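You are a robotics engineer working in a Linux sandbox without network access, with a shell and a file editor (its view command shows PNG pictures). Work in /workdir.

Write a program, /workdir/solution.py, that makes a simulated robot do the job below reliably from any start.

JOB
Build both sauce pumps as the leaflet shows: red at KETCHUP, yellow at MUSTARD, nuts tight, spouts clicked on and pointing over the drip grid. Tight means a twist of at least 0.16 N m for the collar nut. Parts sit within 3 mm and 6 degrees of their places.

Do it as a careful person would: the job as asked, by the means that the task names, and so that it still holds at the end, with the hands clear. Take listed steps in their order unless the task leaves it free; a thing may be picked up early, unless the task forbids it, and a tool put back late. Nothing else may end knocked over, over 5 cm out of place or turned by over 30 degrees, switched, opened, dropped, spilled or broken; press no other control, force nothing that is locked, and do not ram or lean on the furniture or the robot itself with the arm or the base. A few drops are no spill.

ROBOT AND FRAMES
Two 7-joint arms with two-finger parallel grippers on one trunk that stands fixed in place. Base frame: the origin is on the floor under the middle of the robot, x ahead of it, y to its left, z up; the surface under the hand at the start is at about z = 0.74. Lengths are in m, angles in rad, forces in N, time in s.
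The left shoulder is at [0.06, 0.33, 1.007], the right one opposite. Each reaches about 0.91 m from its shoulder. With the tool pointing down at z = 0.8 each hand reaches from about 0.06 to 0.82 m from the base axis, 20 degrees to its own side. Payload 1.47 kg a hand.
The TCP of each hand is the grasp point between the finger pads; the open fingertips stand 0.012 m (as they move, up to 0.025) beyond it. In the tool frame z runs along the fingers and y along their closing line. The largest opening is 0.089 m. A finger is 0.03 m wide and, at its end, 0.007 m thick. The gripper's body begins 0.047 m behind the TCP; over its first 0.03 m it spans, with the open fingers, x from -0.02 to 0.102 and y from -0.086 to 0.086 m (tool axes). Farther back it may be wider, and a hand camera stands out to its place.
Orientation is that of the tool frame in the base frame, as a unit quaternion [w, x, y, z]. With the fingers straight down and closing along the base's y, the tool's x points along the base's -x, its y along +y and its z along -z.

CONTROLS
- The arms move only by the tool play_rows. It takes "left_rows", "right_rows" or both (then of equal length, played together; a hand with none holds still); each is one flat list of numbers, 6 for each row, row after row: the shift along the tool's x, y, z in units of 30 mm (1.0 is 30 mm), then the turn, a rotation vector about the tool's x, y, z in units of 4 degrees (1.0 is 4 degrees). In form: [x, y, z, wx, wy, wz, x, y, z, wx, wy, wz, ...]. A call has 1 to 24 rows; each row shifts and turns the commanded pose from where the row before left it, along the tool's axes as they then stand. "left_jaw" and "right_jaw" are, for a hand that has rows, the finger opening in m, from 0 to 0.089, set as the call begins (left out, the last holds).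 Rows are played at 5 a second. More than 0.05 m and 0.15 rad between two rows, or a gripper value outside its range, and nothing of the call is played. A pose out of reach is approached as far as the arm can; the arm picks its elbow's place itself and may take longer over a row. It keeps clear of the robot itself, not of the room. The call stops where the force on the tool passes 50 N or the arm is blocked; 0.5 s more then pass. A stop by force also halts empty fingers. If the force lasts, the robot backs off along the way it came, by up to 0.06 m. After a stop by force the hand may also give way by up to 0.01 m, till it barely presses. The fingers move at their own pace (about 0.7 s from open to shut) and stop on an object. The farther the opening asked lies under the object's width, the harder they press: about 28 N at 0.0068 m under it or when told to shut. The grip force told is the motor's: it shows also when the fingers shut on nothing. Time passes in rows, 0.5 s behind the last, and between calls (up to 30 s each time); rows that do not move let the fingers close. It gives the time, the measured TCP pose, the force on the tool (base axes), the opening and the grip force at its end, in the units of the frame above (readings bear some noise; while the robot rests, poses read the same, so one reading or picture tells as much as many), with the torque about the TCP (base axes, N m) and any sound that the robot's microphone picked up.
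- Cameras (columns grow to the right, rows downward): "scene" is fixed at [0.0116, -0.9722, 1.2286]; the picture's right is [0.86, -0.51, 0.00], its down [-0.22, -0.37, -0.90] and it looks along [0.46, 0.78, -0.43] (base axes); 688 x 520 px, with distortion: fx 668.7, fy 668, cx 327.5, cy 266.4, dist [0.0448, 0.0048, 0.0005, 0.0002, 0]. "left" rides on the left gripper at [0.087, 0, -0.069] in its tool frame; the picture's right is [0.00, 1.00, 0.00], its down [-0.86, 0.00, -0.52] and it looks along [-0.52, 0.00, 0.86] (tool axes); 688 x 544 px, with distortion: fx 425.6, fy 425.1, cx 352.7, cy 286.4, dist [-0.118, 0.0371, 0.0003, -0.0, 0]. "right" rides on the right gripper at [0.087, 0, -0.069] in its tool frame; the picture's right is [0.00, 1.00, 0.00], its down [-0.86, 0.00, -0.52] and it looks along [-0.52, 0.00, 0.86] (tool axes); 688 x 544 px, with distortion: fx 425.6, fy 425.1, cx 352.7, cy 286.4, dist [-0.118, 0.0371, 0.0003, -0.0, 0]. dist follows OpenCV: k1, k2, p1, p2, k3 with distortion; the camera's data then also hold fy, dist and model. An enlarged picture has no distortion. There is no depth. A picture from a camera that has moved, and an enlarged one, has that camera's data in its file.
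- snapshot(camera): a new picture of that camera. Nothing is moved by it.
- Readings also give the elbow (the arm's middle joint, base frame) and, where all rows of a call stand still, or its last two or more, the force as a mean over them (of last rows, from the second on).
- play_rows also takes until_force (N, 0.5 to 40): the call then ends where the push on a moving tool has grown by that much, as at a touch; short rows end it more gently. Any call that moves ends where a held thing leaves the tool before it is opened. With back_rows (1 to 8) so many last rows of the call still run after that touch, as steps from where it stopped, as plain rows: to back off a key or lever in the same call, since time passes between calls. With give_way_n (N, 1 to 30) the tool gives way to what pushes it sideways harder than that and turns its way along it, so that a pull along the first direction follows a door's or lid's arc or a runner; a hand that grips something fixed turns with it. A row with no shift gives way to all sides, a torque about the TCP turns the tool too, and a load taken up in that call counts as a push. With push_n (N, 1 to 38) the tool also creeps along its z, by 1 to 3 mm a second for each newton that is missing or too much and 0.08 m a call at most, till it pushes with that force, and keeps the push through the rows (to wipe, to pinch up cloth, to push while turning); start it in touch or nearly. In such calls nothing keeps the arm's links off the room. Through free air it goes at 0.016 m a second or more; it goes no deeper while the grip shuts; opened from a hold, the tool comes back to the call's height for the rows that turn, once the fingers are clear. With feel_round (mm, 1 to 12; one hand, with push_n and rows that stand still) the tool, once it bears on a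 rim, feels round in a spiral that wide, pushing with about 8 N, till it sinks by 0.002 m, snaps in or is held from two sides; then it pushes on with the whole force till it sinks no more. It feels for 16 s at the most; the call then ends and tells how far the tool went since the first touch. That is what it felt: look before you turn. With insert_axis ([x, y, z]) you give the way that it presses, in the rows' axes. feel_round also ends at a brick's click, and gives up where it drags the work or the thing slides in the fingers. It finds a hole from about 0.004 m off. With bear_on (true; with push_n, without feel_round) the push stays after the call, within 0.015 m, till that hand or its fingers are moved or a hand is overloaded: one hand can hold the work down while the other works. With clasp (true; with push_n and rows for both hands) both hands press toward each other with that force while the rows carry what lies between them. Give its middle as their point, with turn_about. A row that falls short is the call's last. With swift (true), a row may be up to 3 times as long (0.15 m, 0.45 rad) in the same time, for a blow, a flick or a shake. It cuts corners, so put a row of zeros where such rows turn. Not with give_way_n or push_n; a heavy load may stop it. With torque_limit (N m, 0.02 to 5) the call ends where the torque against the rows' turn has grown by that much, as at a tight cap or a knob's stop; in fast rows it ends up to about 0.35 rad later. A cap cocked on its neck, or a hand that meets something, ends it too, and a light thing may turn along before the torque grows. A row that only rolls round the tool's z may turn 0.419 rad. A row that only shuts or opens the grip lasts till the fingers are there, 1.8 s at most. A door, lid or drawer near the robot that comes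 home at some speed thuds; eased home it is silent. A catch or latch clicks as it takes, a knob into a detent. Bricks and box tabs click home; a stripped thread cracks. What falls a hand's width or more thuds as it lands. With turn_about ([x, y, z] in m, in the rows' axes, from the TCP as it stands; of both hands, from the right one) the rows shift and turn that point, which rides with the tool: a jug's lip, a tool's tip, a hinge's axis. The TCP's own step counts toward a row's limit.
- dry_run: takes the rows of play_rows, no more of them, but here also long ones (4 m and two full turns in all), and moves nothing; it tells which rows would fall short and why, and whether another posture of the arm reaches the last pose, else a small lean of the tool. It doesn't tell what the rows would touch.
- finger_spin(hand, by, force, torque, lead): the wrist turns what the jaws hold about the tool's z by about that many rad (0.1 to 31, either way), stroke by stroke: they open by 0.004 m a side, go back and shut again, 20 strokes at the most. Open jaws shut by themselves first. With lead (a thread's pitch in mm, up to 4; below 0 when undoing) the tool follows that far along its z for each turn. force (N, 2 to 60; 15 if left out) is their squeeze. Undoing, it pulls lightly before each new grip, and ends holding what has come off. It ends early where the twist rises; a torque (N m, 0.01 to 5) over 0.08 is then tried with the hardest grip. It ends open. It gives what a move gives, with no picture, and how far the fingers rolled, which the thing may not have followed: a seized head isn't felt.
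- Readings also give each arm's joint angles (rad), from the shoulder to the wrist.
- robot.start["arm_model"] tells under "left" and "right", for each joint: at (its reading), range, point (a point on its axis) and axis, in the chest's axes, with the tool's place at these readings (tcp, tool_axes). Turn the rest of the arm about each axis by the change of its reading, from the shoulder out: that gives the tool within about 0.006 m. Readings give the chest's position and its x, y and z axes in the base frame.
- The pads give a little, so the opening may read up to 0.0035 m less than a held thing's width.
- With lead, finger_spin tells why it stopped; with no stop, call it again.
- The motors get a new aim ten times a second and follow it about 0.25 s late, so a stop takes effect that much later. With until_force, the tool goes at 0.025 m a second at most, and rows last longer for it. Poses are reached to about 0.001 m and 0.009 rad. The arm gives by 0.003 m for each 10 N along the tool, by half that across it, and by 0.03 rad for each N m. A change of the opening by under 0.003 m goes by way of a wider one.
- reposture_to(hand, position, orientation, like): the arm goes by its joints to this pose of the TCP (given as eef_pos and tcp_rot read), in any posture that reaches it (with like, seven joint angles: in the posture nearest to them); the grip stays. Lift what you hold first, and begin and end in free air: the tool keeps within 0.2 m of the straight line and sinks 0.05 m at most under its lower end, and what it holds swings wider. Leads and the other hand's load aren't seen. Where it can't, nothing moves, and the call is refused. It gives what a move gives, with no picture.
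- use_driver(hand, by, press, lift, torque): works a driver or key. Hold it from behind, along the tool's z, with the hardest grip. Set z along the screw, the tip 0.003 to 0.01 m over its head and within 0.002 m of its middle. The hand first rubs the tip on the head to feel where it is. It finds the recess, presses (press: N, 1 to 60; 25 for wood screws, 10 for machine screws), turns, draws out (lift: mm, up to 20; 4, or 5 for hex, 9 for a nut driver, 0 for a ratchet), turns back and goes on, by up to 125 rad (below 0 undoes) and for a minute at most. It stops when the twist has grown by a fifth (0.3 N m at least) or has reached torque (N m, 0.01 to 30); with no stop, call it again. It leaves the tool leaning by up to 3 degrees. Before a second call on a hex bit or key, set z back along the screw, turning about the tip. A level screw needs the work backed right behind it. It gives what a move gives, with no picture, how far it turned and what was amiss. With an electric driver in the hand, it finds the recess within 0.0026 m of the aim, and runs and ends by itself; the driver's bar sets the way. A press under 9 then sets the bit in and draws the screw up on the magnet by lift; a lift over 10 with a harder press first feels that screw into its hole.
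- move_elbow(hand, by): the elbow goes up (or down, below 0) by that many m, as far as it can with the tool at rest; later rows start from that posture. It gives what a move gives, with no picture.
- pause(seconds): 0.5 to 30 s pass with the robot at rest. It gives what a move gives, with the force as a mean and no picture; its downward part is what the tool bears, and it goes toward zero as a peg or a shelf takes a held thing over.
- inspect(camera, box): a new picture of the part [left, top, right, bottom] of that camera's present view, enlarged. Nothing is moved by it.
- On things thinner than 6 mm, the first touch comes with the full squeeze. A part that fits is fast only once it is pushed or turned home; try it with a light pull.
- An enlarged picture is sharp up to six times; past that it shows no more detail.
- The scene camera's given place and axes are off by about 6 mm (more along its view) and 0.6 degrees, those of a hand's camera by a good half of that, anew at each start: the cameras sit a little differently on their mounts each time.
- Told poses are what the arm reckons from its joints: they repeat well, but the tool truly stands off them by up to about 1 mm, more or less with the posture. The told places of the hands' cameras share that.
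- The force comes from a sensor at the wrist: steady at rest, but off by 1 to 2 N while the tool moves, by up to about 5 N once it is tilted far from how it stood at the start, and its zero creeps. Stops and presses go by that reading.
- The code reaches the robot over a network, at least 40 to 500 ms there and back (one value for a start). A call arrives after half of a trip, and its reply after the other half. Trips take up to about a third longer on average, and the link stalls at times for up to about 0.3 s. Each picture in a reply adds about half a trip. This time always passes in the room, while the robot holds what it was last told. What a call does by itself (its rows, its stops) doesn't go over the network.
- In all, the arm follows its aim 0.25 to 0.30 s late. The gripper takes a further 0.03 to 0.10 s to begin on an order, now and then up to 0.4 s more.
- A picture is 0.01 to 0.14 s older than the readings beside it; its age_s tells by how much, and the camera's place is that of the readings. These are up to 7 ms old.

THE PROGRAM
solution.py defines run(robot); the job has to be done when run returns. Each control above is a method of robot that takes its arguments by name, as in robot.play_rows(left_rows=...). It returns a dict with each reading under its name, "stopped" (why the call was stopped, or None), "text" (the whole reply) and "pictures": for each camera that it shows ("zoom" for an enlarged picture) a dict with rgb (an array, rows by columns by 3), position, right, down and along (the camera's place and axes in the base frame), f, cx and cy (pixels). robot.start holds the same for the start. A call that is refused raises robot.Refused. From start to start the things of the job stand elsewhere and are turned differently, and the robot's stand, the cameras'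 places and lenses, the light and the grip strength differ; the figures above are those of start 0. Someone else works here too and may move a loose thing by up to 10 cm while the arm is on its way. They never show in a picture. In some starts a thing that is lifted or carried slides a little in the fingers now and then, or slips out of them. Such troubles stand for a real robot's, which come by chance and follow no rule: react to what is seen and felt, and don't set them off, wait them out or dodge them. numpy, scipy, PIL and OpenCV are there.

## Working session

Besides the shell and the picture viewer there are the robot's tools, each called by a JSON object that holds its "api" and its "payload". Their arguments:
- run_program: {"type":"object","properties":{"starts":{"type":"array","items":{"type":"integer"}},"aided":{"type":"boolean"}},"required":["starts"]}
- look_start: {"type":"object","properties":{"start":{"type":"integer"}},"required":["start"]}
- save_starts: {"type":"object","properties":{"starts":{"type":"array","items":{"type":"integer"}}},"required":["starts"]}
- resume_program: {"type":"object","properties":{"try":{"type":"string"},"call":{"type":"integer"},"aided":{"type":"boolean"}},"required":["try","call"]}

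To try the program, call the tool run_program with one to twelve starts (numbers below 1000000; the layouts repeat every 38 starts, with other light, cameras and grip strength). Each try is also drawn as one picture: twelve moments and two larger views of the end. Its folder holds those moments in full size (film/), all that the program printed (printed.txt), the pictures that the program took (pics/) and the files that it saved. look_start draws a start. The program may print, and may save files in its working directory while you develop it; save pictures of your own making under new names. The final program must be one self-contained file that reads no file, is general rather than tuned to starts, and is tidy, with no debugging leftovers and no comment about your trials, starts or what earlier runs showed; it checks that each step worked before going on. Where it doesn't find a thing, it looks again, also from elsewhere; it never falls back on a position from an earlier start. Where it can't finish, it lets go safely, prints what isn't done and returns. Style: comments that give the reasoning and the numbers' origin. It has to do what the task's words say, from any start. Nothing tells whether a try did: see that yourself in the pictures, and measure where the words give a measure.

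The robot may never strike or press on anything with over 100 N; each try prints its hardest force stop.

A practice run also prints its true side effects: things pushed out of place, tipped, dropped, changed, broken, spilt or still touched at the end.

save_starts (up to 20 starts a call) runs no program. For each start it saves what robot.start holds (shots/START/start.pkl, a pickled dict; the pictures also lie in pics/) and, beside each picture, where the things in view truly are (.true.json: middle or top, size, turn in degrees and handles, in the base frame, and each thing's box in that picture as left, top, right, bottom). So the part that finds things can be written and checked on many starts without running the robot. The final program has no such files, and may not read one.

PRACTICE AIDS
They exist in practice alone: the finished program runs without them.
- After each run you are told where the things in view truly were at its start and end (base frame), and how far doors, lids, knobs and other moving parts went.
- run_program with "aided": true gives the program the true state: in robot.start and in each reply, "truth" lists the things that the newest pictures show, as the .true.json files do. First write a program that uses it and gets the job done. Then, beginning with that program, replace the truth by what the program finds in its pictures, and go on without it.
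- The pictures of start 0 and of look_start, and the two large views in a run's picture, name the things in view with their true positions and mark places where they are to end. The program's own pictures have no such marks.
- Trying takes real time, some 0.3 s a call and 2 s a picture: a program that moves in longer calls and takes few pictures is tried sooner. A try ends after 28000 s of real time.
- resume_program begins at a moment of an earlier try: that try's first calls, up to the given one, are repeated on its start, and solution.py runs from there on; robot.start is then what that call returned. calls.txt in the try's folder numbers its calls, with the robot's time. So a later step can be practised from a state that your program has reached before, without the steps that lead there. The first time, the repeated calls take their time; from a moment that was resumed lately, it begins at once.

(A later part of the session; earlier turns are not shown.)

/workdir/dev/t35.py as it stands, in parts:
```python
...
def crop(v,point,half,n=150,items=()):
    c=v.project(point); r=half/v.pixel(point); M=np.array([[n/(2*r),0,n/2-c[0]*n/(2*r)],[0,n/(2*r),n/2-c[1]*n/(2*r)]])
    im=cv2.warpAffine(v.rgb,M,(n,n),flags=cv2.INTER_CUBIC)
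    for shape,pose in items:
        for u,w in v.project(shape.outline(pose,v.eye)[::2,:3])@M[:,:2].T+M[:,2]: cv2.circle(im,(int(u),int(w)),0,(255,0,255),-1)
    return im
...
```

{"api": "run_program", "payload": {"starts": [117,119,121,122,124,126,128,130,131,134,138,144]}}

```text
start 117: the program ran to its end; ended at 1577 s after 904 calls; force stops 0; side effects: none; picture: runs/043_start117/film.png
truly, at the start (base frame, m): sauce pump stand middle [0.62, -0.09, 0.773], turned -90.0 degrees; drip grid middle [0.498, -0.385, 0.753], turned -90.0 degrees; red sauce jar middle [0.716, 0.428, 0.79], turned 86.0 degrees; pump lid middle [0.725, 0.145, 0.755], turned -90.0 degrees; pump cylinder middle [0.717, 0.277, 0.8], turned -20.0 degrees; valve ball middle [0.408, -0.148, 0.748], turned -16.0 degrees; return spring middle [0.479, -0.101, 0.767], turned -10.0 degrees; red-tipped plunger middle [0.63, 0.232, 0.794], turned -90.0 degrees; portion ring middle [0.441, 0.015, 0.747], turned 131.0 degrees; yellow sauce jar middle [0.725, -0.445, 0.794], turned -90.0 degrees; pump lid middle [0.73, -0.317, 0.755], turned 92.0 degrees; valve ball middle [0.753, 0.008, 0.748], turned 125.0 degrees; return spring middle [0.766, -0.092, 0.767], turned -21.0 degrees; yellow-tipped plunger middle [0.63, -0.412, 0.794], turned -90.0 degrees; portion ring middle [0.765, -0.05, 0.747], turned 89.0 degrees; collar nut middle [0.506, 0.29, 0.753], turned 167.0 degrees
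truly, at the end (base frame, m): sauce pump stand middle [0.62, -0.09, 0.773], turned -90.0 degrees; drip grid middle [0.56, -0.091, 0.757], turned -90.0 degrees; red sauce jar middle [0.651, -0.03, 0.798], turned 97.0 degrees; pump lid middle [0.652, -0.03, 0.852], turned -109.0 degrees; pump cylinder middle [0.652, -0.031, 0.827], turned -90.0 degrees; red-tipped plunger middle [0.652, -0.031, 0.882], turned -146.0 degrees; portion ring middle [0.65, -0.151, 0.895], turned 101.0 degrees; yellow sauce jar middle [0.651, -0.15, 0.798], turned -35.0 degrees; pump lid middle [0.651, -0.151, 0.852], turned 102.0 degrees; pump cylinder middle [0.65, -0.152, 0.827], turned -40.0 degrees; valve ball middle [0.65, -0.152, 0.783], turned 9.0 degrees; return spring middle [0.65, -0.151, 0.804], turned -76.0 degrees; yellow-tipped plunger middle [0.65, -0.152, 0.882], turned -101.0 degrees; portion ring middle [0.651, -0.031, 0.895], turned 118.0 degrees; collar nut middle [0.652, -0.031, 0.879], turned 156.0 degrees; red spout middle [0.616, -0.03, 0.935], turned -91.0 degrees
Both pumps are built.

start 119: the program ran to its end; ended at 1759 s after 1035 calls; force stops 0; side effects: none; picture: runs/043_start119/film.png
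truly, at the start (base frame, m): sauce pump stand middle [0.524, -0.137, 0.773], turned 13.0 degrees; drip grid middle [0.411, -0.437, 0.753], turned -88.0 degrees; red sauce jar middle [0.521, 0.337, 0.79], turned 2.0 degrees; pump lid middle [0.602, 0.2, 0.755], turned -81.0 degrees; pump cylinder middle [0.441, 0.213, 0.8], turned 84.0 degrees; valve ball middle [0.636, 0.011, 0.748], turned 64.0 degrees; return spring middle [0.354, 0.238, 0.771], turned -63.0 degrees; red-tipped plunger middle [0.499, 0.176, 0.794], turned -88.0 degrees; portion ring middle [0.348, -0.141, 0.747], turned -36.0 degrees; yellow sauce jar middle [0.64, -0.489, 0.794], turned -88.0 degrees; pump lid middle [0.641, -0.356, 0.755], turned 48.0 degrees; pump cylinder middle [0.505, -0.506, 0.8], turned 3.0 degrees; valve ball middle [0.524, -0.336, 0.752], turned 106.0 degrees; return spring middle [0.339, -0.261, 0.767], turned 9.0 degrees; yellow-tipped plunger middle [0.544, -0.459, 0.794], turned -88.0 degrees; portion ring middle [0.47, -0.643, 0.747], turned 153.0 degrees
truly, at the end (base frame, m): sauce pump stand middle [0.581, -0.158, 0.773], turned 14.0 degrees; drip grid middle [0.595, -0.215, 0.757], turned -166.0 degrees; red sauce jar middle [0.517, -0.143, 0.798], turned -79.0 degrees; pump lid middle [0.517, -0.143, 0.852], turned -116.0 degrees; valve ball middle [0.517, -0.143, 0.783], turned 116.0 degrees; red-tipped plunger middle [0.516, -0.142, 0.882], turned -147.0 degrees; pump lid middle [0.633, -0.114, 0.852], turned 58.0 degrees; collar nut middle [0.633, -0.115, 0.879], turned 161.0 degrees; red spout middle [0.525, -0.177, 0.935], turned 14.0 degrees; yellow spout middle [0.643, -0.15, 0.935], turned 17.0 degrees
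grid of the red pump: the stand is not where it was seen
Both pumps are built.

start 121: the program ran to its end; ended at 1489 s after 813 calls; force stops 0; side effects: none; picture: runs/043_start121/film.png
truly, at the start (base frame, m): sauce pump stand middle [0.561, -0.004, 0.773], turned -99.0 degrees; drip grid middle [0.443, -0.296, 0.753], turned -90.0 degrees; red sauce jar middle [0.651, 0.351, 0.794], turned -88.0 degrees; pump lid middle [0.655, 0.231, 0.755], turned -88.0 degrees; pump cylinder middle [0.462, 0.232, 0.8], turned 54.0 degrees; valve ball middle [0.537, 0.466, 0.748], turned 120.0 degrees; return spring middle [0.594, 0.545, 0.767], turned 50.0 degrees; red-tipped plunger middle [0.557, 0.315, 0.794], turned -88.0 degrees; portion ring middle [0.4, 0.185, 0.751], turned -17.0 degrees; yellow sauce jar middle [0.67, -0.358, 0.794], turned -90.0 degrees; pump lid middle [0.67, -0.238, 0.755], turned -90.0 degrees; pump cylinder middle [0.779, -0.257, 0.796], turned -176.0 degrees; valve ball middle [0.561, -0.18, 0.752], turned 133.0 degrees; return spring middle [0.704, -0.085, 0.767], turned -23.0 degrees; yellow-tipped plunger middle [0.575, -0.324, 0.794], turned -90.0 degrees; portion ring middle [0.615, -0.524, 0.747], turned -64.0 degrees
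truly, at the end (base frame, m): sauce pump stand middle [0.561, -0.005, 0.773], turned -99.0 degrees; drip grid middle [0.502, 0.005, 0.757], turned -99.0 degrees; red sauce jar middle [0.601, 0.049, 0.798], turned -117.0 degrees; pump lid middle [0.601, 0.049, 0.852], turned -101.0 degrees; pump cylinder middle [0.601, 0.049, 0.827], turned 19.0 degrees; red-tipped plunger middle [0.601, 0.049, 0.882], turned -131.0 degrees; portion ring middle [0.601, 0.05, 0.895], turned -56.0 degrees; yellow sauce jar middle [0.583, -0.068, 0.798], turned -59.0 degrees; pump lid middle [0.582, -0.069, 0.852], turned -105.0 degrees; pump cylinder middle [0.581, -0.069, 0.827], turned 164.0 degrees; yellow-tipped plunger middle [0.581, -0.069, 0.882], turned -109.0 degrees; portion ring middle [0.581, -0.069, 0.895], turned -28.0 degrees; collar nut middle [0.601, 0.049, 0.879], turned -71.0 degrees; red spout middle [0.565, 0.055, 0.935], turned -99.0 degrees; collar nut middle [0.581, -0.069, 0.879], turned -49.0 degrees; yellow spout middle [0.546, -0.063, 0.935], turned -99.0 degrees
Both pumps are built.

start 122: the program ran to its end; ended at 1537 s after 958 calls; force stops 0; side effects: none; picture: runs/043_start122/film.png
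truly, at the start (base frame, m): sauce pump stand middle [0.562, 0.028, 0.773], turned -89.0 degrees; drip grid middle [0.448, -0.285, 0.753], turned -90.0 degrees; red sauce jar middle [0.675, 0.365, 0.794], turned -90.0 degrees; pump lid middle [0.663, 0.229, 0.755], turned -71.0 degrees; pump cylinder middle [0.487, 0.409, 0.8], turned 42.0 degrees; valve ball middle [0.379, 0.159, 0.748], turned -97.0 degrees; return spring middle [0.763, 0.075, 0.767], turned -125.0 degrees; red-tipped plunger middle [0.58, 0.332, 0.794], turned -90.0 degrees; portion ring middle [0.58, 0.462, 0.747], turned 165.0 degrees; yellow sauce jar middle [0.675, -0.345, 0.794], turned -90.0 degrees; pump lid middle [0.675, -0.225, 0.755], turned -90.0 degrees; pump cylinder middle [0.491, -0.484, 0.796], turned 59.0 degrees; valve ball middle [0.418, -0.139, 0.748], turned -103.0 degrees; return spring middle [0.77, -0.094, 0.767], turned -3.0 degrees; yellow-tipped plunger middle [0.58, -0.312, 0.794], turned -90.0 degrees; portion ring middle [0.592, -0.27, 0.751], turned 38.0 degrees
truly, at the end (base frame, m): sauce pump stand middle [0.499, 0.04, 0.773], turned -93.0 degrees; drip grid middle [0.44, 0.044, 0.757], turned -93.0 degrees; red sauce jar middle [0.533, 0.098, 0.798], turned -129.0 degrees; pump lid middle [0.525, -0.021, 0.852], turned -93.0 degrees; pump cylinder middle [0.532, 0.097, 0.827], turned -47.0 degrees; return spring middle [0.524, -0.022, 0.804], turned -166.0 degrees; red-tipped plunger middle [0.533, 0.097, 0.882], turned 151.0 degrees; portion ring middle [0.525, -0.022, 0.895], turned 42.0 degrees; yellow sauce jar middle [0.526, -0.021, 0.798], turned -52.0 degrees; pump lid middle [0.532, 0.097, 0.852], turned -68.0 degrees; pump cylinder middle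 [0.525, -0.022, 0.827], turned 62.0 degrees; return spring middle [0.533, 0.096, 0.804], turned -22.0 degrees; yellow-tipped plunger middle [0.525, -0.023, 0.882], turned -102.0 degrees; portion ring middle [0.533, 0.097, 0.895], turned 124.0 degrees; collar nut middle [0.532, 0.097, 0.879], turned 162.0 degrees; red spout middle [0.497, 0.099, 0.935], turned -94.0 degrees
grid of the red pump: the stand is not where it was seen
grid of the red pump: the grid is not where it was seen
Both pumps are built.

start 124: the program ran to its end; ended at 1955 s after 1019 calls; force stops 0; side effects: none; picture: runs/043_start124/film.png
truly, at the start (base frame, m): sauce pump stand middle [0.582, -0.133, 0.773], turned -99.0 degrees; drip grid middle [0.504, -0.425, 0.753], turned -89.0 degrees; red sauce jar middle [0.725, 0.215, 0.794], turned -90.0 degrees; pump lid middle [0.725, 0.095, 0.755], turned -90.0 degrees; pump cylinder middle [0.49, 0.302, 0.796], turned -20.0 degrees; valve ball middle [0.433, -0.211, 0.748], turned 7.0 degrees; return spring middle [0.486, 0.204, 0.771], turned -45.0 degrees; red-tipped plunger middle [0.63, 0.182, 0.794], turned -90.0 degrees; portion ring middle [0.86, 0.173, 0.747], turned 4.0 degrees; yellow sauce jar middle [0.732, -0.48, 0.794], turned -89.0 degrees; pump lid middle [0.73, -0.36, 0.755], turned -89.0 degrees; pump cylinder middle [0.671, -0.658, 0.796], turned -174.0 degrees; valve ball middle [0.44, -0.087, 0.748], turned 127.0 degrees; return spring middle [0.766, -0.233, 0.767], turned 36.0 degrees; yellow-tipped plunger middle [0.637, -0.449, 0.794], turned -89.0 degrees; portion ring middle [0.53, -0.637, 0.747], turned -13.0 degrees
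truly, at the end (base frame, m): sauce pump stand middle [0.582, -0.133, 0.773], turned -99.0 degrees; drip grid middle [0.523, -0.122, 0.757], turned -99.0 degrees; red sauce jar middle [0.622, -0.077, 0.798], turned -166.0 degrees; pump lid middle [0.623, -0.078, 0.852], turned -121.0 degrees; pump cylinder middle [0.622, -0.079, 0.827], turned -91.0 degrees; valve ball middle [0.602, -0.198, 0.783], turned -45.0 degrees; return spring middle [0.602, -0.198, 0.804], turned -110.0 degrees; red-tipped plunger middle [0.623, -0.079, 0.882], turned -143.0 degrees; portion ring middle [0.602, -0.198, 0.895], turned 38.0 degrees; yellow sauce jar middle [0.603, -0.198, 0.798], turned -14.0 degrees; pump lid middle [0.603, -0.198, 0.852], turned -72.0 degrees; pump cylinder middle [0.602, -0.198, 0.827], turned -163.0 degrees; return spring middle [0.622, -0.079, 0.804], turned -5.0 degrees; yellow-tipped plunger middle [0.602, -0.197, 0.882], turned -94.0 degrees; portion ring middle [0.623, -0.079, 0.895], turned 37.0 degrees; collar nut middle [0.622, -0.079, 0.879], turned -23.0 degrees
lid of the red pump: the fingers did not close on the lid
lid of the red pump: the lid is not where it was seen
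Both pumps are built.

start 126: the program ran to its end; ended at 1394 s after 829 calls; force stops 0; side effects: none; picture: runs/043_start126/film.png
truly, at the start (base frame, m): sauce pump stand middle [0.586, -0.192, 0.773], turned 12.0 degrees; drip grid middle [0.382, -0.469, 0.753], turned -91.0 degrees; red sauce jar middle [0.625, 0.165, 0.794], turned -90.0 degrees; pump lid middle [0.625, 0.045, 0.755], turned -90.0 degrees; pump cylinder middle [0.364, -0.127, 0.796], turned 140.0 degrees; valve ball middle [0.719, 0.042, 0.748], turned 13.0 degrees; return spring middle [0.616, -0.043, 0.767], turned 25.0 degrees; red-tipped plunger middle [0.53, 0.132, 0.794], turned -90.0 degrees; portion ring middle [0.337, -0.002, 0.747], turned 135.0 degrees; yellow sauce jar middle [0.617, -0.542, 0.794], turned 169.0 degrees; pump lid middle [0.599, -0.419, 0.755], turned -179.0 degrees; pump cylinder middle [0.723, -0.468, 0.796], turned -120.0 degrees; valve ball middle [0.723, -0.38, 0.748], turned -14.0 degrees; return spring middle [0.383, -0.221, 0.767], turned -155.0 degrees; yellow-tipped plunger middle [0.514, -0.497, 0.794], turned -91.0 degrees; portion ring middle [0.643, -0.713, 0.747], turned -49.0 degrees
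truly, at the end (base frame, m): sauce pump stand middle [0.586, -0.192, 0.773], turned 12.0 degrees; drip grid middle [0.599, -0.25, 0.757], turned -168.0 degrees; red sauce jar middle [0.523, -0.176, 0.798], turned -53.0 degrees; pump lid middle [0.523, -0.177, 0.852], turned -112.0 degrees; pump cylinder middle [0.639, -0.15, 0.827], turned 96.0 degrees; valve ball middle [0.523, -0.177, 0.783], turned -34.0 degrees; return spring middle [0.638, -0.151, 0.804], turned -59.0 degrees; red-tipped plunger middle [0.522, -0.176, 0.882], turned -158.0 degrees; portion ring middle [0.638, -0.15, 0.895], turned 147.0 degrees; yellow sauce jar middle [0.64, -0.15, 0.798], turned -153.0 degrees; pump lid middle [0.639, -0.151, 0.852], turned -171.0 degrees; pump cylinder middle [0.523, -0.177, 0.827], turned -128.0 degrees; valve ball middle [0.639, -0.15, 0.783], turned 137.0 degrees; yellow-tipped plunger middle [0.638, -0.15, 0.882], turned -101.0 degrees; portion ring middle [0.523, -0.177, 0.895], turned -7.0 degrees; collar nut middle [0.523, -0.177, 0.879], turned -41.0 degrees
Both pumps are built.

start 128: the program ran to its end; ended at 2312 s after 1206 calls; force stops 0; side effects: none; picture: runs/043_start128/film.png
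truly, at the start (base frame, m): sauce pump stand middle [0.599, -0.048, 0.773], turned -87.0 degrees; drip grid middle [0.448, -0.335, 0.753], turned -90.0 degrees; red sauce jar middle [0.658, 0.342, 0.794], turned -91.0 degrees; pump lid middle [0.656, 0.222, 0.755], turned -91.0 degrees; pump cylinder middle [0.504, 0.277, 0.8], turned -80.0 degrees; valve ball middle [0.733, 0.182, 0.748], turned -146.0 degrees; return spring middle [0.668, 0.109, 0.767], turned 88.0 degrees; red-tipped plunger middle [0.562, 0.311, 0.794], turned -91.0 degrees; portion ring middle [0.783, 0.172, 0.747], turned 79.0 degrees; yellow sauce jar middle [0.675, -0.395, 0.794], turned -90.0 degrees; pump lid middle [0.675, -0.275, 0.755], turned -90.0 degrees; pump cylinder middle [0.58, -0.42, 0.8], turned -90.0 degrees; valve ball middle [0.426, -0.061, 0.748], turned -97.0 degrees; return spring middle [0.581, -0.48, 0.767], turned -46.0 degrees; yellow-tipped plunger middle [0.58, -0.362, 0.794], turned -90.0 degrees; portion ring middle [0.564, -0.293, 0.751], turned -11.0 degrees
truly, at the end (base frame, m): sauce pump stand middle [0.599, -0.048, 0.773], turned -87.0 degrees; drip grid middle [0.54, -0.051, 0.757], turned -87.0 degrees; red sauce jar middle [0.627, 0.012, 0.798], turned -139.0 degrees; pump lid middle [0.626, 0.012, 0.852], turned -108.0 degrees; pump cylinder middle [0.625, 0.012, 0.827], turned -150.0 degrees; valve ball middle [0.633, -0.107, 0.783], turned 99.0 degrees; return spring middle [0.625, 0.012, 0.804], turned -50.0 degrees; red-tipped plunger middle [0.625, 0.013, 0.882], turned -173.0 degrees; portion ring middle [0.625, 0.012, 0.895], turned 50.0 degrees; yellow sauce jar middle [0.633, -0.107, 0.798], turned -60.0 degrees; pump lid middle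 [0.633, -0.107, 0.852], turned -73.0 degrees; pump cylinder middle [0.633, -0.107, 0.827], turned -90.0 degrees; portion ring middle [0.632, -0.107, 0.895], turned 3.0 degrees; red spout middle [0.59, 0.011, 0.935], turned -87.0 degrees; collar nut middle [0.633, -0.107, 0.879], turned -90.0 degrees; yellow spout middle [0.597, -0.109, 0.935], turned -87.0 degrees
ball of the yellow pump: no ball stands ready
Both pumps are built.

start 130: the program ran to its end; ended at 1704 s after 889 calls; force stops 0; side effects: none; picture: runs/043_start130/film.png
truly, at the start (base frame, m): sauce pump stand middle [0.671, -0.138, 0.773], turned 174.0 degrees; drip grid middle [0.498, -0.385, 0.753], turned -90.0 degrees; red sauce jar middle [0.704, 0.242, 0.794], turned -91.0 degrees; pump lid middle [0.701, 0.122, 0.755], turned -91.0 degrees; pump cylinder middle [0.663, 0.404, 0.796], turned 105.0 degrees; valve ball middle [0.751, 0.017, 0.748], turned -179.0 degrees; return spring middle [0.561, 0.379, 0.767], turned 105.0 degrees; red-tipped plunger middle [0.608, 0.211, 0.794], turned -91.0 degrees; portion ring middle [0.486, 0.263, 0.751], turned 173.0 degrees; yellow sauce jar middle [0.725, -0.445, 0.794], turned -90.0 degrees; pump lid middle [0.725, -0.325, 0.755], turned -90.0 degrees; pump cylinder middle [0.625, -0.535, 0.796], turned -10.0 degrees; valve ball middle [0.574, -0.437, 0.752], turned -113.0 degrees; return spring middle [0.419, -0.13, 0.767], turned 28.0 degrees; yellow-tipped plunger middle [0.63, -0.412, 0.794], turned -90.0 degrees; portion ring middle [0.493, -0.208, 0.747], turned 65.0 degrees
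truly, at the end (base frame, m): sauce pump stand middle [0.671, -0.138, 0.773], turned 174.0 degrees; drip grid middle [0.678, -0.081, 0.757], turned -6.0 degrees; red sauce jar middle [0.729, -0.174, 0.798], turned 138.0 degrees; pump lid middle [0.729, -0.175, 0.852], turned -117.0 degrees; pump cylinder middle [0.61, -0.162, 0.827], turned 23.0 degrees; valve ball middle [0.729, -0.176, 0.783], turned 93.0 degrees; red-tipped plunger middle [0.728, -0.176, 0.882], turned -173.0 degrees; portion ring middle [0.729, -0.176, 0.895], turned 123.0 degrees; yellow sauce jar middle [0.61, -0.162, 0.798], turned -41.0 degrees; pump lid middle [0.611, -0.163, 0.852], turned -72.0 degrees; pump cylinder middle [0.729, -0.176, 0.827], turned -31.0 degrees; yellow-tipped plunger middle [0.61, -0.163, 0.882], turned -97.0 degrees; portion ring middle [0.61, -0.162, 0.895], turned -61.0 degrees; collar nut middle [0.729, -0.176, 0.879], turned 175.0 degrees; red spout middle [0.731, -0.14, 0.935], turned 175.0 degrees; collar nut middle [0.61, -0.162, 0.879], turned 131.0 degrees
Both pumps are built.

start 131: the program ran to its end; ended at 1916 s after 1092 calls; force stops 0; side effects: none; picture: runs/043_start131/film.png
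truly, at the start (base frame, m): sauce pump stand middle [0.68, -0.133, 0.773], turned 0.0 degrees; drip grid middle [0.485, -0.417, 0.753], turned -91.0 degrees; red sauce jar middle [0.717, 0.172, 0.794], turned -94.0 degrees; pump lid middle [0.71, 0.052, 0.755], turned -94.0 degrees; pump cylinder middle [0.611, 0.306, 0.796], turned -1.0 degrees; valve ball middle [0.476, 0.172, 0.752], turned -76.0 degrees; return spring middle [0.507, 0.087, 0.771], turned 177.0 degrees; red-tipped plunger middle [0.62, 0.144, 0.794], turned -94.0 degrees; portion ring middle [0.904, 0.21, 0.747], turned 52.0 degrees; yellow sauce jar middle [0.634, -0.665, 0.79], turned 13.0 degrees; pump lid middle [0.721, -0.352, 0.755], turned 44.0 degrees; pump cylinder middle [0.748, -0.486, 0.8], turned 176.0 degrees; valve ball middle [0.484, -0.221, 0.748], turned 30.0 degrees; return spring middle [0.462, -0.096, 0.767], turned 17.0 degrees; yellow-tipped plunger middle [0.616, -0.447, 0.794], turned -91.0 degrees; portion ring middle [0.462, -0.169, 0.747], turned 13.0 degrees
truly, at the end (base frame, m): sauce pump stand middle [0.68, -0.133, 0.773], turned 0.0 degrees; drip grid middle [0.68, -0.192, 0.757], turned 0.0 degrees; red sauce jar middle [0.622, -0.102, 0.798], turned -82.0 degrees; pump lid middle [0.743, -0.102, 0.852], turned -115.0 degrees; pump cylinder middle [0.622, -0.103, 0.827], turned -69.0 degrees; red-tipped plunger middle [0.621, -0.103, 0.882], turned 113.0 degrees; portion ring middle [0.742, -0.103, 0.895], turned 22.0 degrees; yellow sauce jar middle [0.742, -0.102, 0.798], turned 19.0 degrees; pump lid middle [0.622, -0.102, 0.852], turned 57.0 degrees; pump cylinder middle [0.742, -0.103, 0.827], turned 157.0 degrees; yellow-tipped plunger middle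 [0.742, -0.102, 0.882], turned -109.0 degrees; portion ring middle [0.621, -0.103, 0.895], turned 42.0 degrees; collar nut middle [0.742, -0.103, 0.879], turned -43.0 degrees; red spout middle [0.621, -0.139, 0.935], turned 0.0 degrees; collar nut middle [0.622, -0.103, 0.879], turned -54.0 degrees; yellow spout middle [0.743, -0.138, 0.935], turned 1.0 degrees
plunger of the red pump: the red plunger slipped out of the fingers
spout of the red pump: the red spout slipped out of the fingers
Both pumps are built.

start 134: the program ran to its end; ended at 1646 s after 920 calls; force stops 0; side effects: none; picture: runs/043_start134/film.png
truly, at the start (base frame, m): sauce pump stand middle [0.587, -0.144, 0.773], turned -175.0 degrees; drip grid middle [0.498, -0.435, 0.753], turned -90.0 degrees; red sauce jar middle [0.725, 0.215, 0.794], turned -90.0 degrees; pump lid middle [0.725, 0.095, 0.755], turned -90.0 degrees; pump cylinder middle [0.626, 0.345, 0.796], turned -94.0 degrees; valve ball middle [0.514, 0.046, 0.752], turned -23.0 degrees; return spring middle [0.587, 0.268, 0.771], turned -20.0 degrees; red-tipped plunger middle [0.63, 0.182, 0.794], turned -90.0 degrees; portion ring middle [0.738, -0.008, 0.747], turned -158.0 degrees; yellow sauce jar middle [0.725, -0.495, 0.794], turned -90.0 degrees; pump lid middle [0.725, -0.375, 0.755], turned -90.0 degrees; pump cylinder middle [0.655, -0.624, 0.796], turned -144.0 degrees; valve ball middle [0.796, -0.153, 0.748], turned 69.0 degrees; return spring middle [0.786, -0.267, 0.767], turned -173.0 degrees; yellow-tipped plunger middle [0.63, -0.462, 0.794], turned -90.0 degrees; portion ring middle [0.418, -0.403, 0.747], turned -78.0 degrees
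truly, at the end (base frame, m): sauce pump stand middle [0.587, -0.144, 0.773], turned -175.0 degrees; drip grid middle [0.581, -0.086, 0.757], turned 5.0 degrees; red sauce jar middle [0.65, -0.17, 0.798], turned -153.0 degrees; pump lid middle [0.53, -0.179, 0.852], turned -119.0 degrees; pump cylinder middle [0.53, -0.18, 0.827], turned -176.0 degrees; red-tipped plunger middle [0.649, -0.171, 0.882], turned -160.0 degrees; portion ring middle [0.53, -0.18, 0.895], turned -139.0 degrees; yellow sauce jar middle [0.531, -0.18, 0.798], turned -120.0 degrees; pump lid middle [0.65, -0.17, 0.852], turned -75.0 degrees; pump cylinder middle [0.65, -0.17, 0.827], turned -138.0 degrees; yellow-tipped plunger middle [0.53, -0.18, 0.882], turned -97.0 degrees; portion ring middle [0.649, -0.171, 0.895], turned -58.0 degrees; collar nut middle [0.53, -0.18, 0.879], turned 107.0 degrees; red spout middle [0.646, -0.135, 0.935], turned -175.0 degrees; collar nut middle [0.65, -0.17, 0.879], turned -53.0 degrees; yellow spout middle [0.527, -0.144, 0.935], turned -175.0 degrees
spout of the yellow pump: the yellow spout is not where it was seen
Both pumps are built.

start 138: the program ran to its end; ended at 1562 s after 858 calls; force stops 0; side effects: none; picture: runs/043_start138/film.png
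truly, at the start (base frame, m): sauce pump stand middle [0.581, -0.062, 0.773], turned 177.0 degrees; drip grid middle [0.398, -0.385, 0.753], turned -90.0 degrees; red sauce jar middle [0.622, 0.254, 0.794], turned -90.0 degrees; pump lid middle [0.622, 0.134, 0.755], turned -90.0 degrees; pump cylinder middle [0.378, 0.211, 0.8], turned 137.0 degrees; valve ball middle [0.389, 0.351, 0.748], turned -154.0 degrees; return spring middle [0.672, 0.405, 0.767], turned -124.0 degrees; red-tipped plunger middle [0.527, 0.22, 0.794], turned -90.0 degrees; portion ring middle [0.375, 0.131, 0.751], turned -78.0 degrees; yellow sauce jar middle [0.625, -0.445, 0.794], turned -90.0 degrees; pump lid middle [0.625, -0.325, 0.755], turned -90.0 degrees; pump cylinder middle [0.84, -0.471, 0.796], turned 111.0 degrees; valve ball middle [0.691, -0.233, 0.748], turned -10.0 degrees; return spring middle [0.446, -0.233, 0.767], turned 33.0 degrees; yellow-tipped plunger middle [0.53, -0.412, 0.794], turned -90.0 degrees; portion ring middle [0.521, -0.23, 0.747], turned -151.0 degrees
truly, at the end (base frame, m): sauce pump stand middle [0.581, -0.062, 0.773], turned 177.0 degrees; drip grid middle [0.584, -0.004, 0.757], turned -3.0 degrees; red sauce jar middle [0.641, -0.096, 0.798], turned -51.0 degrees; pump lid middle [0.522, -0.089, 0.852], turned -126.0 degrees; pump cylinder middle [0.521, -0.089, 0.827], turned 61.0 degrees; return spring middle [0.522, -0.088, 0.804], turned 141.0 degrees; red-tipped plunger middle [0.641, -0.098, 0.882], turned -141.0 degrees; portion ring middle [0.521, -0.089, 0.895], turned -125.0 degrees; yellow sauce jar middle [0.521, -0.088, 0.798], turned -52.0 degrees; pump lid middle [0.642, -0.097, 0.852], turned -68.0 degrees; pump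 cylinder middle [0.642, -0.097, 0.827], turned 121.0 degrees; yellow-tipped plunger middle [0.521, -0.089, 0.882], turned -98.0 degrees; portion ring middle [0.641, -0.098, 0.895], turned -34.0 degrees; collar nut middle [0.521, -0.089, 0.879], turned -176.0 degrees; red spout middle [0.641, -0.062, 0.935], turned -180.0 degrees; collar nut middle [0.642, -0.097, 0.879], turned 8.0 degrees
spout of the yellow pump: the yellow spout is askew
Both pumps are built.

start 144: the program ran to its end; ended at 1586 s after 843 calls; force stops 0; side effects: none; picture: runs/043_start144/film.png
truly, at the start (base frame, m): sauce pump stand middle [0.674, -0.027, 0.773], turned -88.0 degrees; drip grid middle [0.548, -0.335, 0.753], turned -90.0 degrees; red sauce jar middle [0.775, 0.315, 0.794], turned -90.0 degrees; pump lid middle [0.775, 0.195, 0.755], turned -90.0 degrees; pump cylinder middle [0.646, 0.35, 0.8], turned 113.0 degrees; valve ball middle [0.609, 0.182, 0.752], turned -80.0 degrees; return spring middle [0.826, 0.063, 0.767], turned -129.0 degrees; red-tipped plunger middle [0.68, 0.282, 0.794], turned -90.0 degrees; portion ring middle [0.544, 0.188, 0.751], turned -176.0 degrees; yellow sauce jar middle [0.775, -0.395, 0.794], turned -90.0 degrees; pump lid middle [0.775, -0.275, 0.755], turned -90.0 degrees; pump cylinder middle [0.726, -0.507, 0.796], turned 2.0 degrees; valve ball middle [0.483, -0.28, 0.748], turned 25.0 degrees; return spring middle [0.862, -0.018, 0.767], turned 98.0 degrees; yellow-tipped plunger middle [0.68, -0.362, 0.794], turned -90.0 degrees; portion ring middle [0.548, -0.146, 0.747], turned 154.0 degrees
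truly, at the end (base frame, m): sauce pump stand middle [0.674, -0.027, 0.773], turned -88.0 degrees; drip grid middle [0.615, -0.028, 0.757], turned -88.0 degrees; red sauce jar middle [0.703, 0.034, 0.798], turned -120.0 degrees; pump lid middle [0.703, 0.033, 0.852], turned -110.0 degrees; pump cylinder middle [0.702, 0.034, 0.827], turned 14.0 degrees; return spring middle [0.703, 0.033, 0.804], turned 145.0 degrees; red-tipped plunger middle [0.702, 0.034, 0.882], turned 178.0 degrees; portion ring middle [0.702, 0.033, 0.895], turned -98.0 degrees; yellow sauce jar middle [0.707, -0.086, 0.798], turned -74.0 degrees; pump lid middle [0.708, -0.086, 0.852], turned -79.0 degrees; pump cylinder middle [0.707, -0.086, 0.827], turned 8.0 degrees; return spring middle [0.707, -0.086, 0.804], turned 60.0 degrees; yellow-tipped plunger middle [0.706, -0.086, 0.882], turned -109.0 degrees; portion ring middle [0.707, -0.087, 0.895], turned 171.0 degrees; collar nut middle [0.702, 0.034, 0.879], turned -158.0 degrees; red spout middle [0.666, 0.033, 0.935], turned -88.0 degrees
Both pumps are built.
```

```bash
cd /workdir && ls runs/043_start138 runs/043_start138/film && ls runs/043_start138/pics | tail -5 && ls dev | tr '\n' ' ' && for d in runs/043_start*; do echo $d snaps $(grep -c -i "snap" $d/calls.txt) thuds $(grep -c -i "thud" $d/calls.txt) blocked $(grep -c -i "blocked" $d/calls.txt); done; tail -3 runs/043_start138/calls.txt | cut -c1-300
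```

```text
runs/043_start138:
calls.txt
film
film.png
pics
printed.txt
solution.py

runs/043_start138/film:
00_0s.png
01_43s.png
02_91s.png
03_160s.png
04_241s.png
05_384s.png
06_536s.png
07_815s.png
08_953s.png
09_1114s.png
10_1374s.png
11_1562s.png
905_zoom.png
908_zoom.json
908_zoom.png
917_zoom.json
917_zoom.png
avg.pkl ballcases.pkl ballres.pkl base.py bores.pkl cal1.py core0.py d0_left.npy d0_right.npy e1.py e10.py e11.py e12.py e13.py e14.py e15.py e16.py e17.py e2.py e3.py e4.py e5.py e6.py e7.py e8.py e9.py exres.pkl final_1215.py lay.py lg.sh log.txt m1.py mk.sh mounts.pkl mounts46.35.pkl mounts46.5.pkl mv.py o1.txt off.py off2.py pairs.pkl show.py sub.py t1.py t10.py t11.py t12.py t13.py t14.py t15.py t16.py t17.py t18.py t19.py t2.py t20.py t21.py t22.py t23.py t24.py t25.py t26.py t27.py t28.py t29.py t3.py t30.py t31.py t32.py t33.py t34.py t35.py t36.py t37.py t38.py t39.py t4.py t40.py t41.py t42.out t42.py t43.py t44.py t45.py t46.py t47.py t48.py t5.py t50.py t51.py t52.py t53.py t54.py t55.py t56.py t57.py t58.py t6.py t7.py t8.py t9.py tools.py vis0.py x0.py x1.py x2.py x3.py x4.py x5.py runs/043_start117 snaps 26 thuds 0 blocked 0
runs/043_start119 snaps 62 thuds 0 blocked 0
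runs/043_start121 snaps 26 thuds 0 blocked 0
runs/043_start122 snaps 62 thuds 0 blocked 0
runs/043_start124 snaps 44 thuds 0 blocked 0
runs/043_start126 snaps 26 thuds 0 blocked 0
runs/043_start128 snaps 102 thuds 0 blocked 0
runs/043_start130 snaps 26 thuds 0 blocked 0
runs/043_start131 snaps 62 thuds 0 blocked 0
runs/043_start134 snaps 44 thuds 0 blocked 0
runs/043_start138 snaps 26 thuds 0 blocked 0
runs/043_start144 snaps 26 thuds 0 blocked 0
856 1557.6 s pause
857 1557.8 s inspect
858 1561.6 s reposture_to
```

View /workdir/runs/043_start138/film.png

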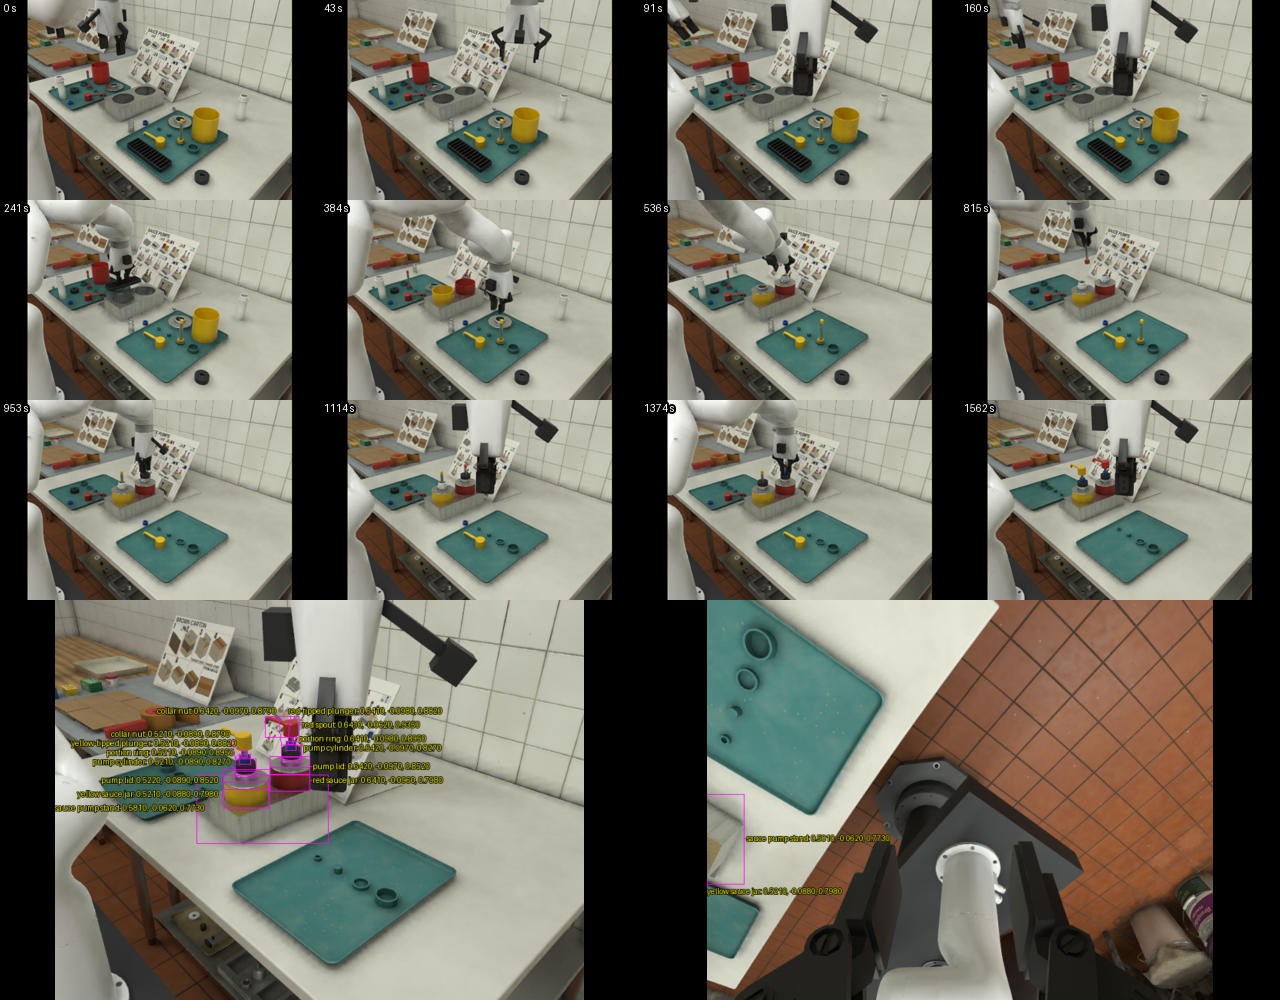

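```bash
cd /workdir && cat > /tmp/off43.py <<'EOF'
import numpy as np
D={117:((.62,-.09,-90),[('grid',.56,-.091),('rjar',.651,-.03),('lid',.652,-.03),('cyl',.652,-.031),('pl',.652,-.031),('yjar',.651,-.15),('lid',.651,-.151),('cyl',.65,-.152),('pl',.65,-.152)]),
119:((.581,-.158,14),[('grid',.595,-.215),('rjar',.517,-.143),('lid',.517,-.143),('pl',.516,-.142),('lid',.633,-.114),('nut',.633,-.115)]),
121:((.561,-.005,-99),[('grid',.502,.005),('rjar',.601,.049),('lid',.601,.049),('pl',.601,.049),('yjar',.583,-.068),('lid',.582,-.069),('pl',.581,-.069)]),
122:((.499,.04,-93),[('grid',.44,.044),('rjar',.533,.098),('lid',.532,.097),('pl',.533,.097),('yjar',.526,-.021),('lid',.525,-.021),('pl',.525,-.023)]),
124:((.582,-.133,-99),[('grid',.523,-.122),('rjar',.622,-.077),('lid',.623,-.078),('pl',.623,-.079),('yjar',.603,-.198),('lid',.603,-.198),('pl',.602,-.197)]),
126:((.586,-.192,12),[('grid',.599,-.25),('rjar',.523,-.176),('lid',.523,-.177),('pl',.522,-.176),('yjar',.64,-.15),('lid',.639,-.151),('pl',.638,-.15)]),
128:((.599,-.048,-87),[('grid',.54,-.051),('rjar',.627,.012),('lid',.626,.012),('pl',.625,.013),('yjar',.633,-.107),('lid',.633,-.107),('cyl',.633,-.107)]),
130:((.671,-.138,174),[('grid',.678,-.081),('rjar',.729,-.174),('lid',.729,-.175),('pl',.728,-.176),('yjar',.61,-.162),('lid',.611,-.163),('pl',.61,-.163)]),
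131:((.68,-.133,0),[('grid',.68,-.192),('rjar',.622,-.102),('lid',.622,-.102),('pl',.621,-.103),('yjar',.742,-.102),('lid',.743,-.102),('pl',.742,-.102)]),
134:((.587,-.144,-175),[('grid',.581,-.086),('rjar',.65,-.17),('lid',.65,-.17),('pl',.649,-.171),('yjar',.531,-.18),('lid',.53,-.179),('pl',.53,-.18)]),
138:((.581,-.062,177),[('grid',.584,-.004),('rjar',.641,-.096),('lid',.642,-.097),('cyl',.642,-.097),('pl',.641,-.098),('yjar',.521,-.088),('lid',.522,-.089),('pl',.521,-.089)]),
144:((.674,-.027,-88),[('grid',.615,-.028),('rjar',.703,.034),('lid',.703,.033),('pl',.702,.034),('yjar',.707,-.086),('lid',.708,-.086),('pl',.706,-.086)])}
for s,((x,y,a),L) in D.items():
    a=np.radians(a);R=np.array([[np.cos(a),-np.sin(a)],[np.sin(a),np.cos(a)]]);o=[]
    for n,px,py in L:
        l=R.T@np.array([px-x,py-y])*1e3
        d=l-([0,-59.5] if n=='grid' else [np.sign(l[0])*60,30])
        o.append(f'{n}({d[0]:.1f},{d[1]:.1f})={np.linalg.norm(d):.1f}')
    print(s,*o)
EOF
python3 /tmp/off43.py; python3 - <<'EOF'
import glob
from PIL import Image, ImageDraw
ds=sorted(glob.glob('/workdir/runs/043_start*'))
M=Image.new('RGB',(4*400,3*330))
for i,d in enumerate(ds):
    im=Image.open(sorted(glob.glob(d+'/film/*.png'))[-1]).convert('RGB')
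    w,h=im.size
    im=im.crop((int(w*.05),int(h*.1),int(w*.75),int(h*.85))).resize((400,330),Image.LANCZOS)
    ImageDraw.Draw(im).text((4,4),d[-3:],fill='red')
    M.paste(im,((i%4)*400,(i//4)*330))
M.save('/workdir/v/end43.png')
EOF
head -c 600 runs/043_start138/pics/917_zoom.json; grep -v "play_rows\|pause\|inspect\|snapshot\|reposture" runs/043_start138/calls.txt | head
```

```text
117 grid(1.0,-0.5)=1.1 rjar(0.0,1.0)=1.0 lid(0.0,2.0)=2.0 cyl(1.0,2.0)=2.2 pl(1.0,2.0)=2.2 yjar(0.0,1.0)=1.0 lid(1.0,1.0)=1.4 cyl(2.0,0.0)=2.0 pl(2.0,0.0)=2.0
119 grid(-0.2,0.8)=0.8 rjar(1.5,0.0)=1.5 lid(1.5,0.0)=1.5 pl(0.8,1.2)=1.5 lid(1.1,0.1)=1.1 nut(0.9,-0.9)=1.2
121 grid(-0.6,-0.3)=0.7 rjar(0.4,1.1)=1.1 lid(0.4,1.1)=1.1 pl(0.4,1.1)=1.1 yjar(-1.2,1.6)=2.0 lid(-0.1,0.8)=0.8 pl(0.1,-0.2)=0.2
122 grid(-0.9,0.4)=1.0 rjar(0.3,0.9)=1.0 lid(1.4,-0.0)=1.4 pl(1.3,1.0)=1.6 yjar(-0.5,0.2)=0.5 lid(-0.4,-0.8)=1.0 pl(1.6,-0.7)=1.7
124 grid(-1.6,-0.5)=1.7 rjar(-1.6,0.7)=1.7 lid(-0.7,1.9)=2.0 pl(0.3,2.0)=2.1 yjar(0.9,0.9)=1.3 lid(0.9,0.9)=1.3 pl(0.1,-0.2)=0.2
126 grid(0.7,0.1)=0.7 rjar(1.7,-1.3)=2.1 lid(1.5,-2.2)=2.7 pl(0.7,-1.0)=1.3 yjar(1.6,-0.1)=1.6 lid(0.4,-0.9)=1.0 pl(-0.4,0.3)=0.5
128 grid(-0.1,0.4)=0.4 rjar(1.5,1.1)=1.9 lid(1.5,0.1)=1.5 pl(0.4,-0.8)=1.0 yjar(0.7,0.9)=1.1 lid(0.7,0.9)=1.1 cyl(0.7,0.9)=1.1
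130 grid(-1.0,2.1)=2.3 rjar(-1.4,-0.3)=1.5 lid(-1.5,0.7)=1.7 pl(-0.7,1.8)=1.9 yjar(-1.8,0.2)=1.9 lid(-2.9,1.1)=3.2 pl(-1.9,1.2)=2.3
131 grid(0.0,0.5)=0.5 rjar(2.0,1.0)=2.2 lid(2.0,1.0)=2.2 pl(1.0,0.0)=1.0 yjar(2.0,1.0)=2.2 lid(3.0,1.0)=3.2 pl(2.0,1.0)=2.2
134 grid(0.9,1.2)=1.5 rjar(-0.5,1.4)=1.5 lid(-0.5,1.4)=1.5 pl(0.6,2.3)=2.4 yjar(-1.1,1.0)=1.5 lid(-0.2,-0.1)=0.2 pl(-0.1,0.9)=0.9
138 grid(0.0,1.4)=1.4 rjar(-1.7,0.8)=1.9 lid(-2.7,1.8)=3.3 cyl(-2.7,1.8)=3.3 pl(-1.8,2.8)=3.3 yjar(-1.4,-0.9)=1.7 lid(-2.5,0.1)=2.5 pl(-1.5,0.1)=1.5
144 grid(-1.1,0.5)=1.2 rjar(0.0,1.1)=1.1 lid(1.0,1.1)=1.5 pl(0.0,0.1)=0.1 yjar(0.1,0.9)=0.9 lid(0.2,1.9)=1.9 pl(0.1,-0.1)=0.1
{"position": [0.5262, -0.0235, 1.1188], "right": [0.9981, -0.0623, 0.0029], "down": [-0.0548, -0.8546, 0.5164], "along": [-0.0296, -0.5156, -0.8563], "f": 821.1, "cx": 370.8, "cy": 592.4, "age_s": 0.045}
```

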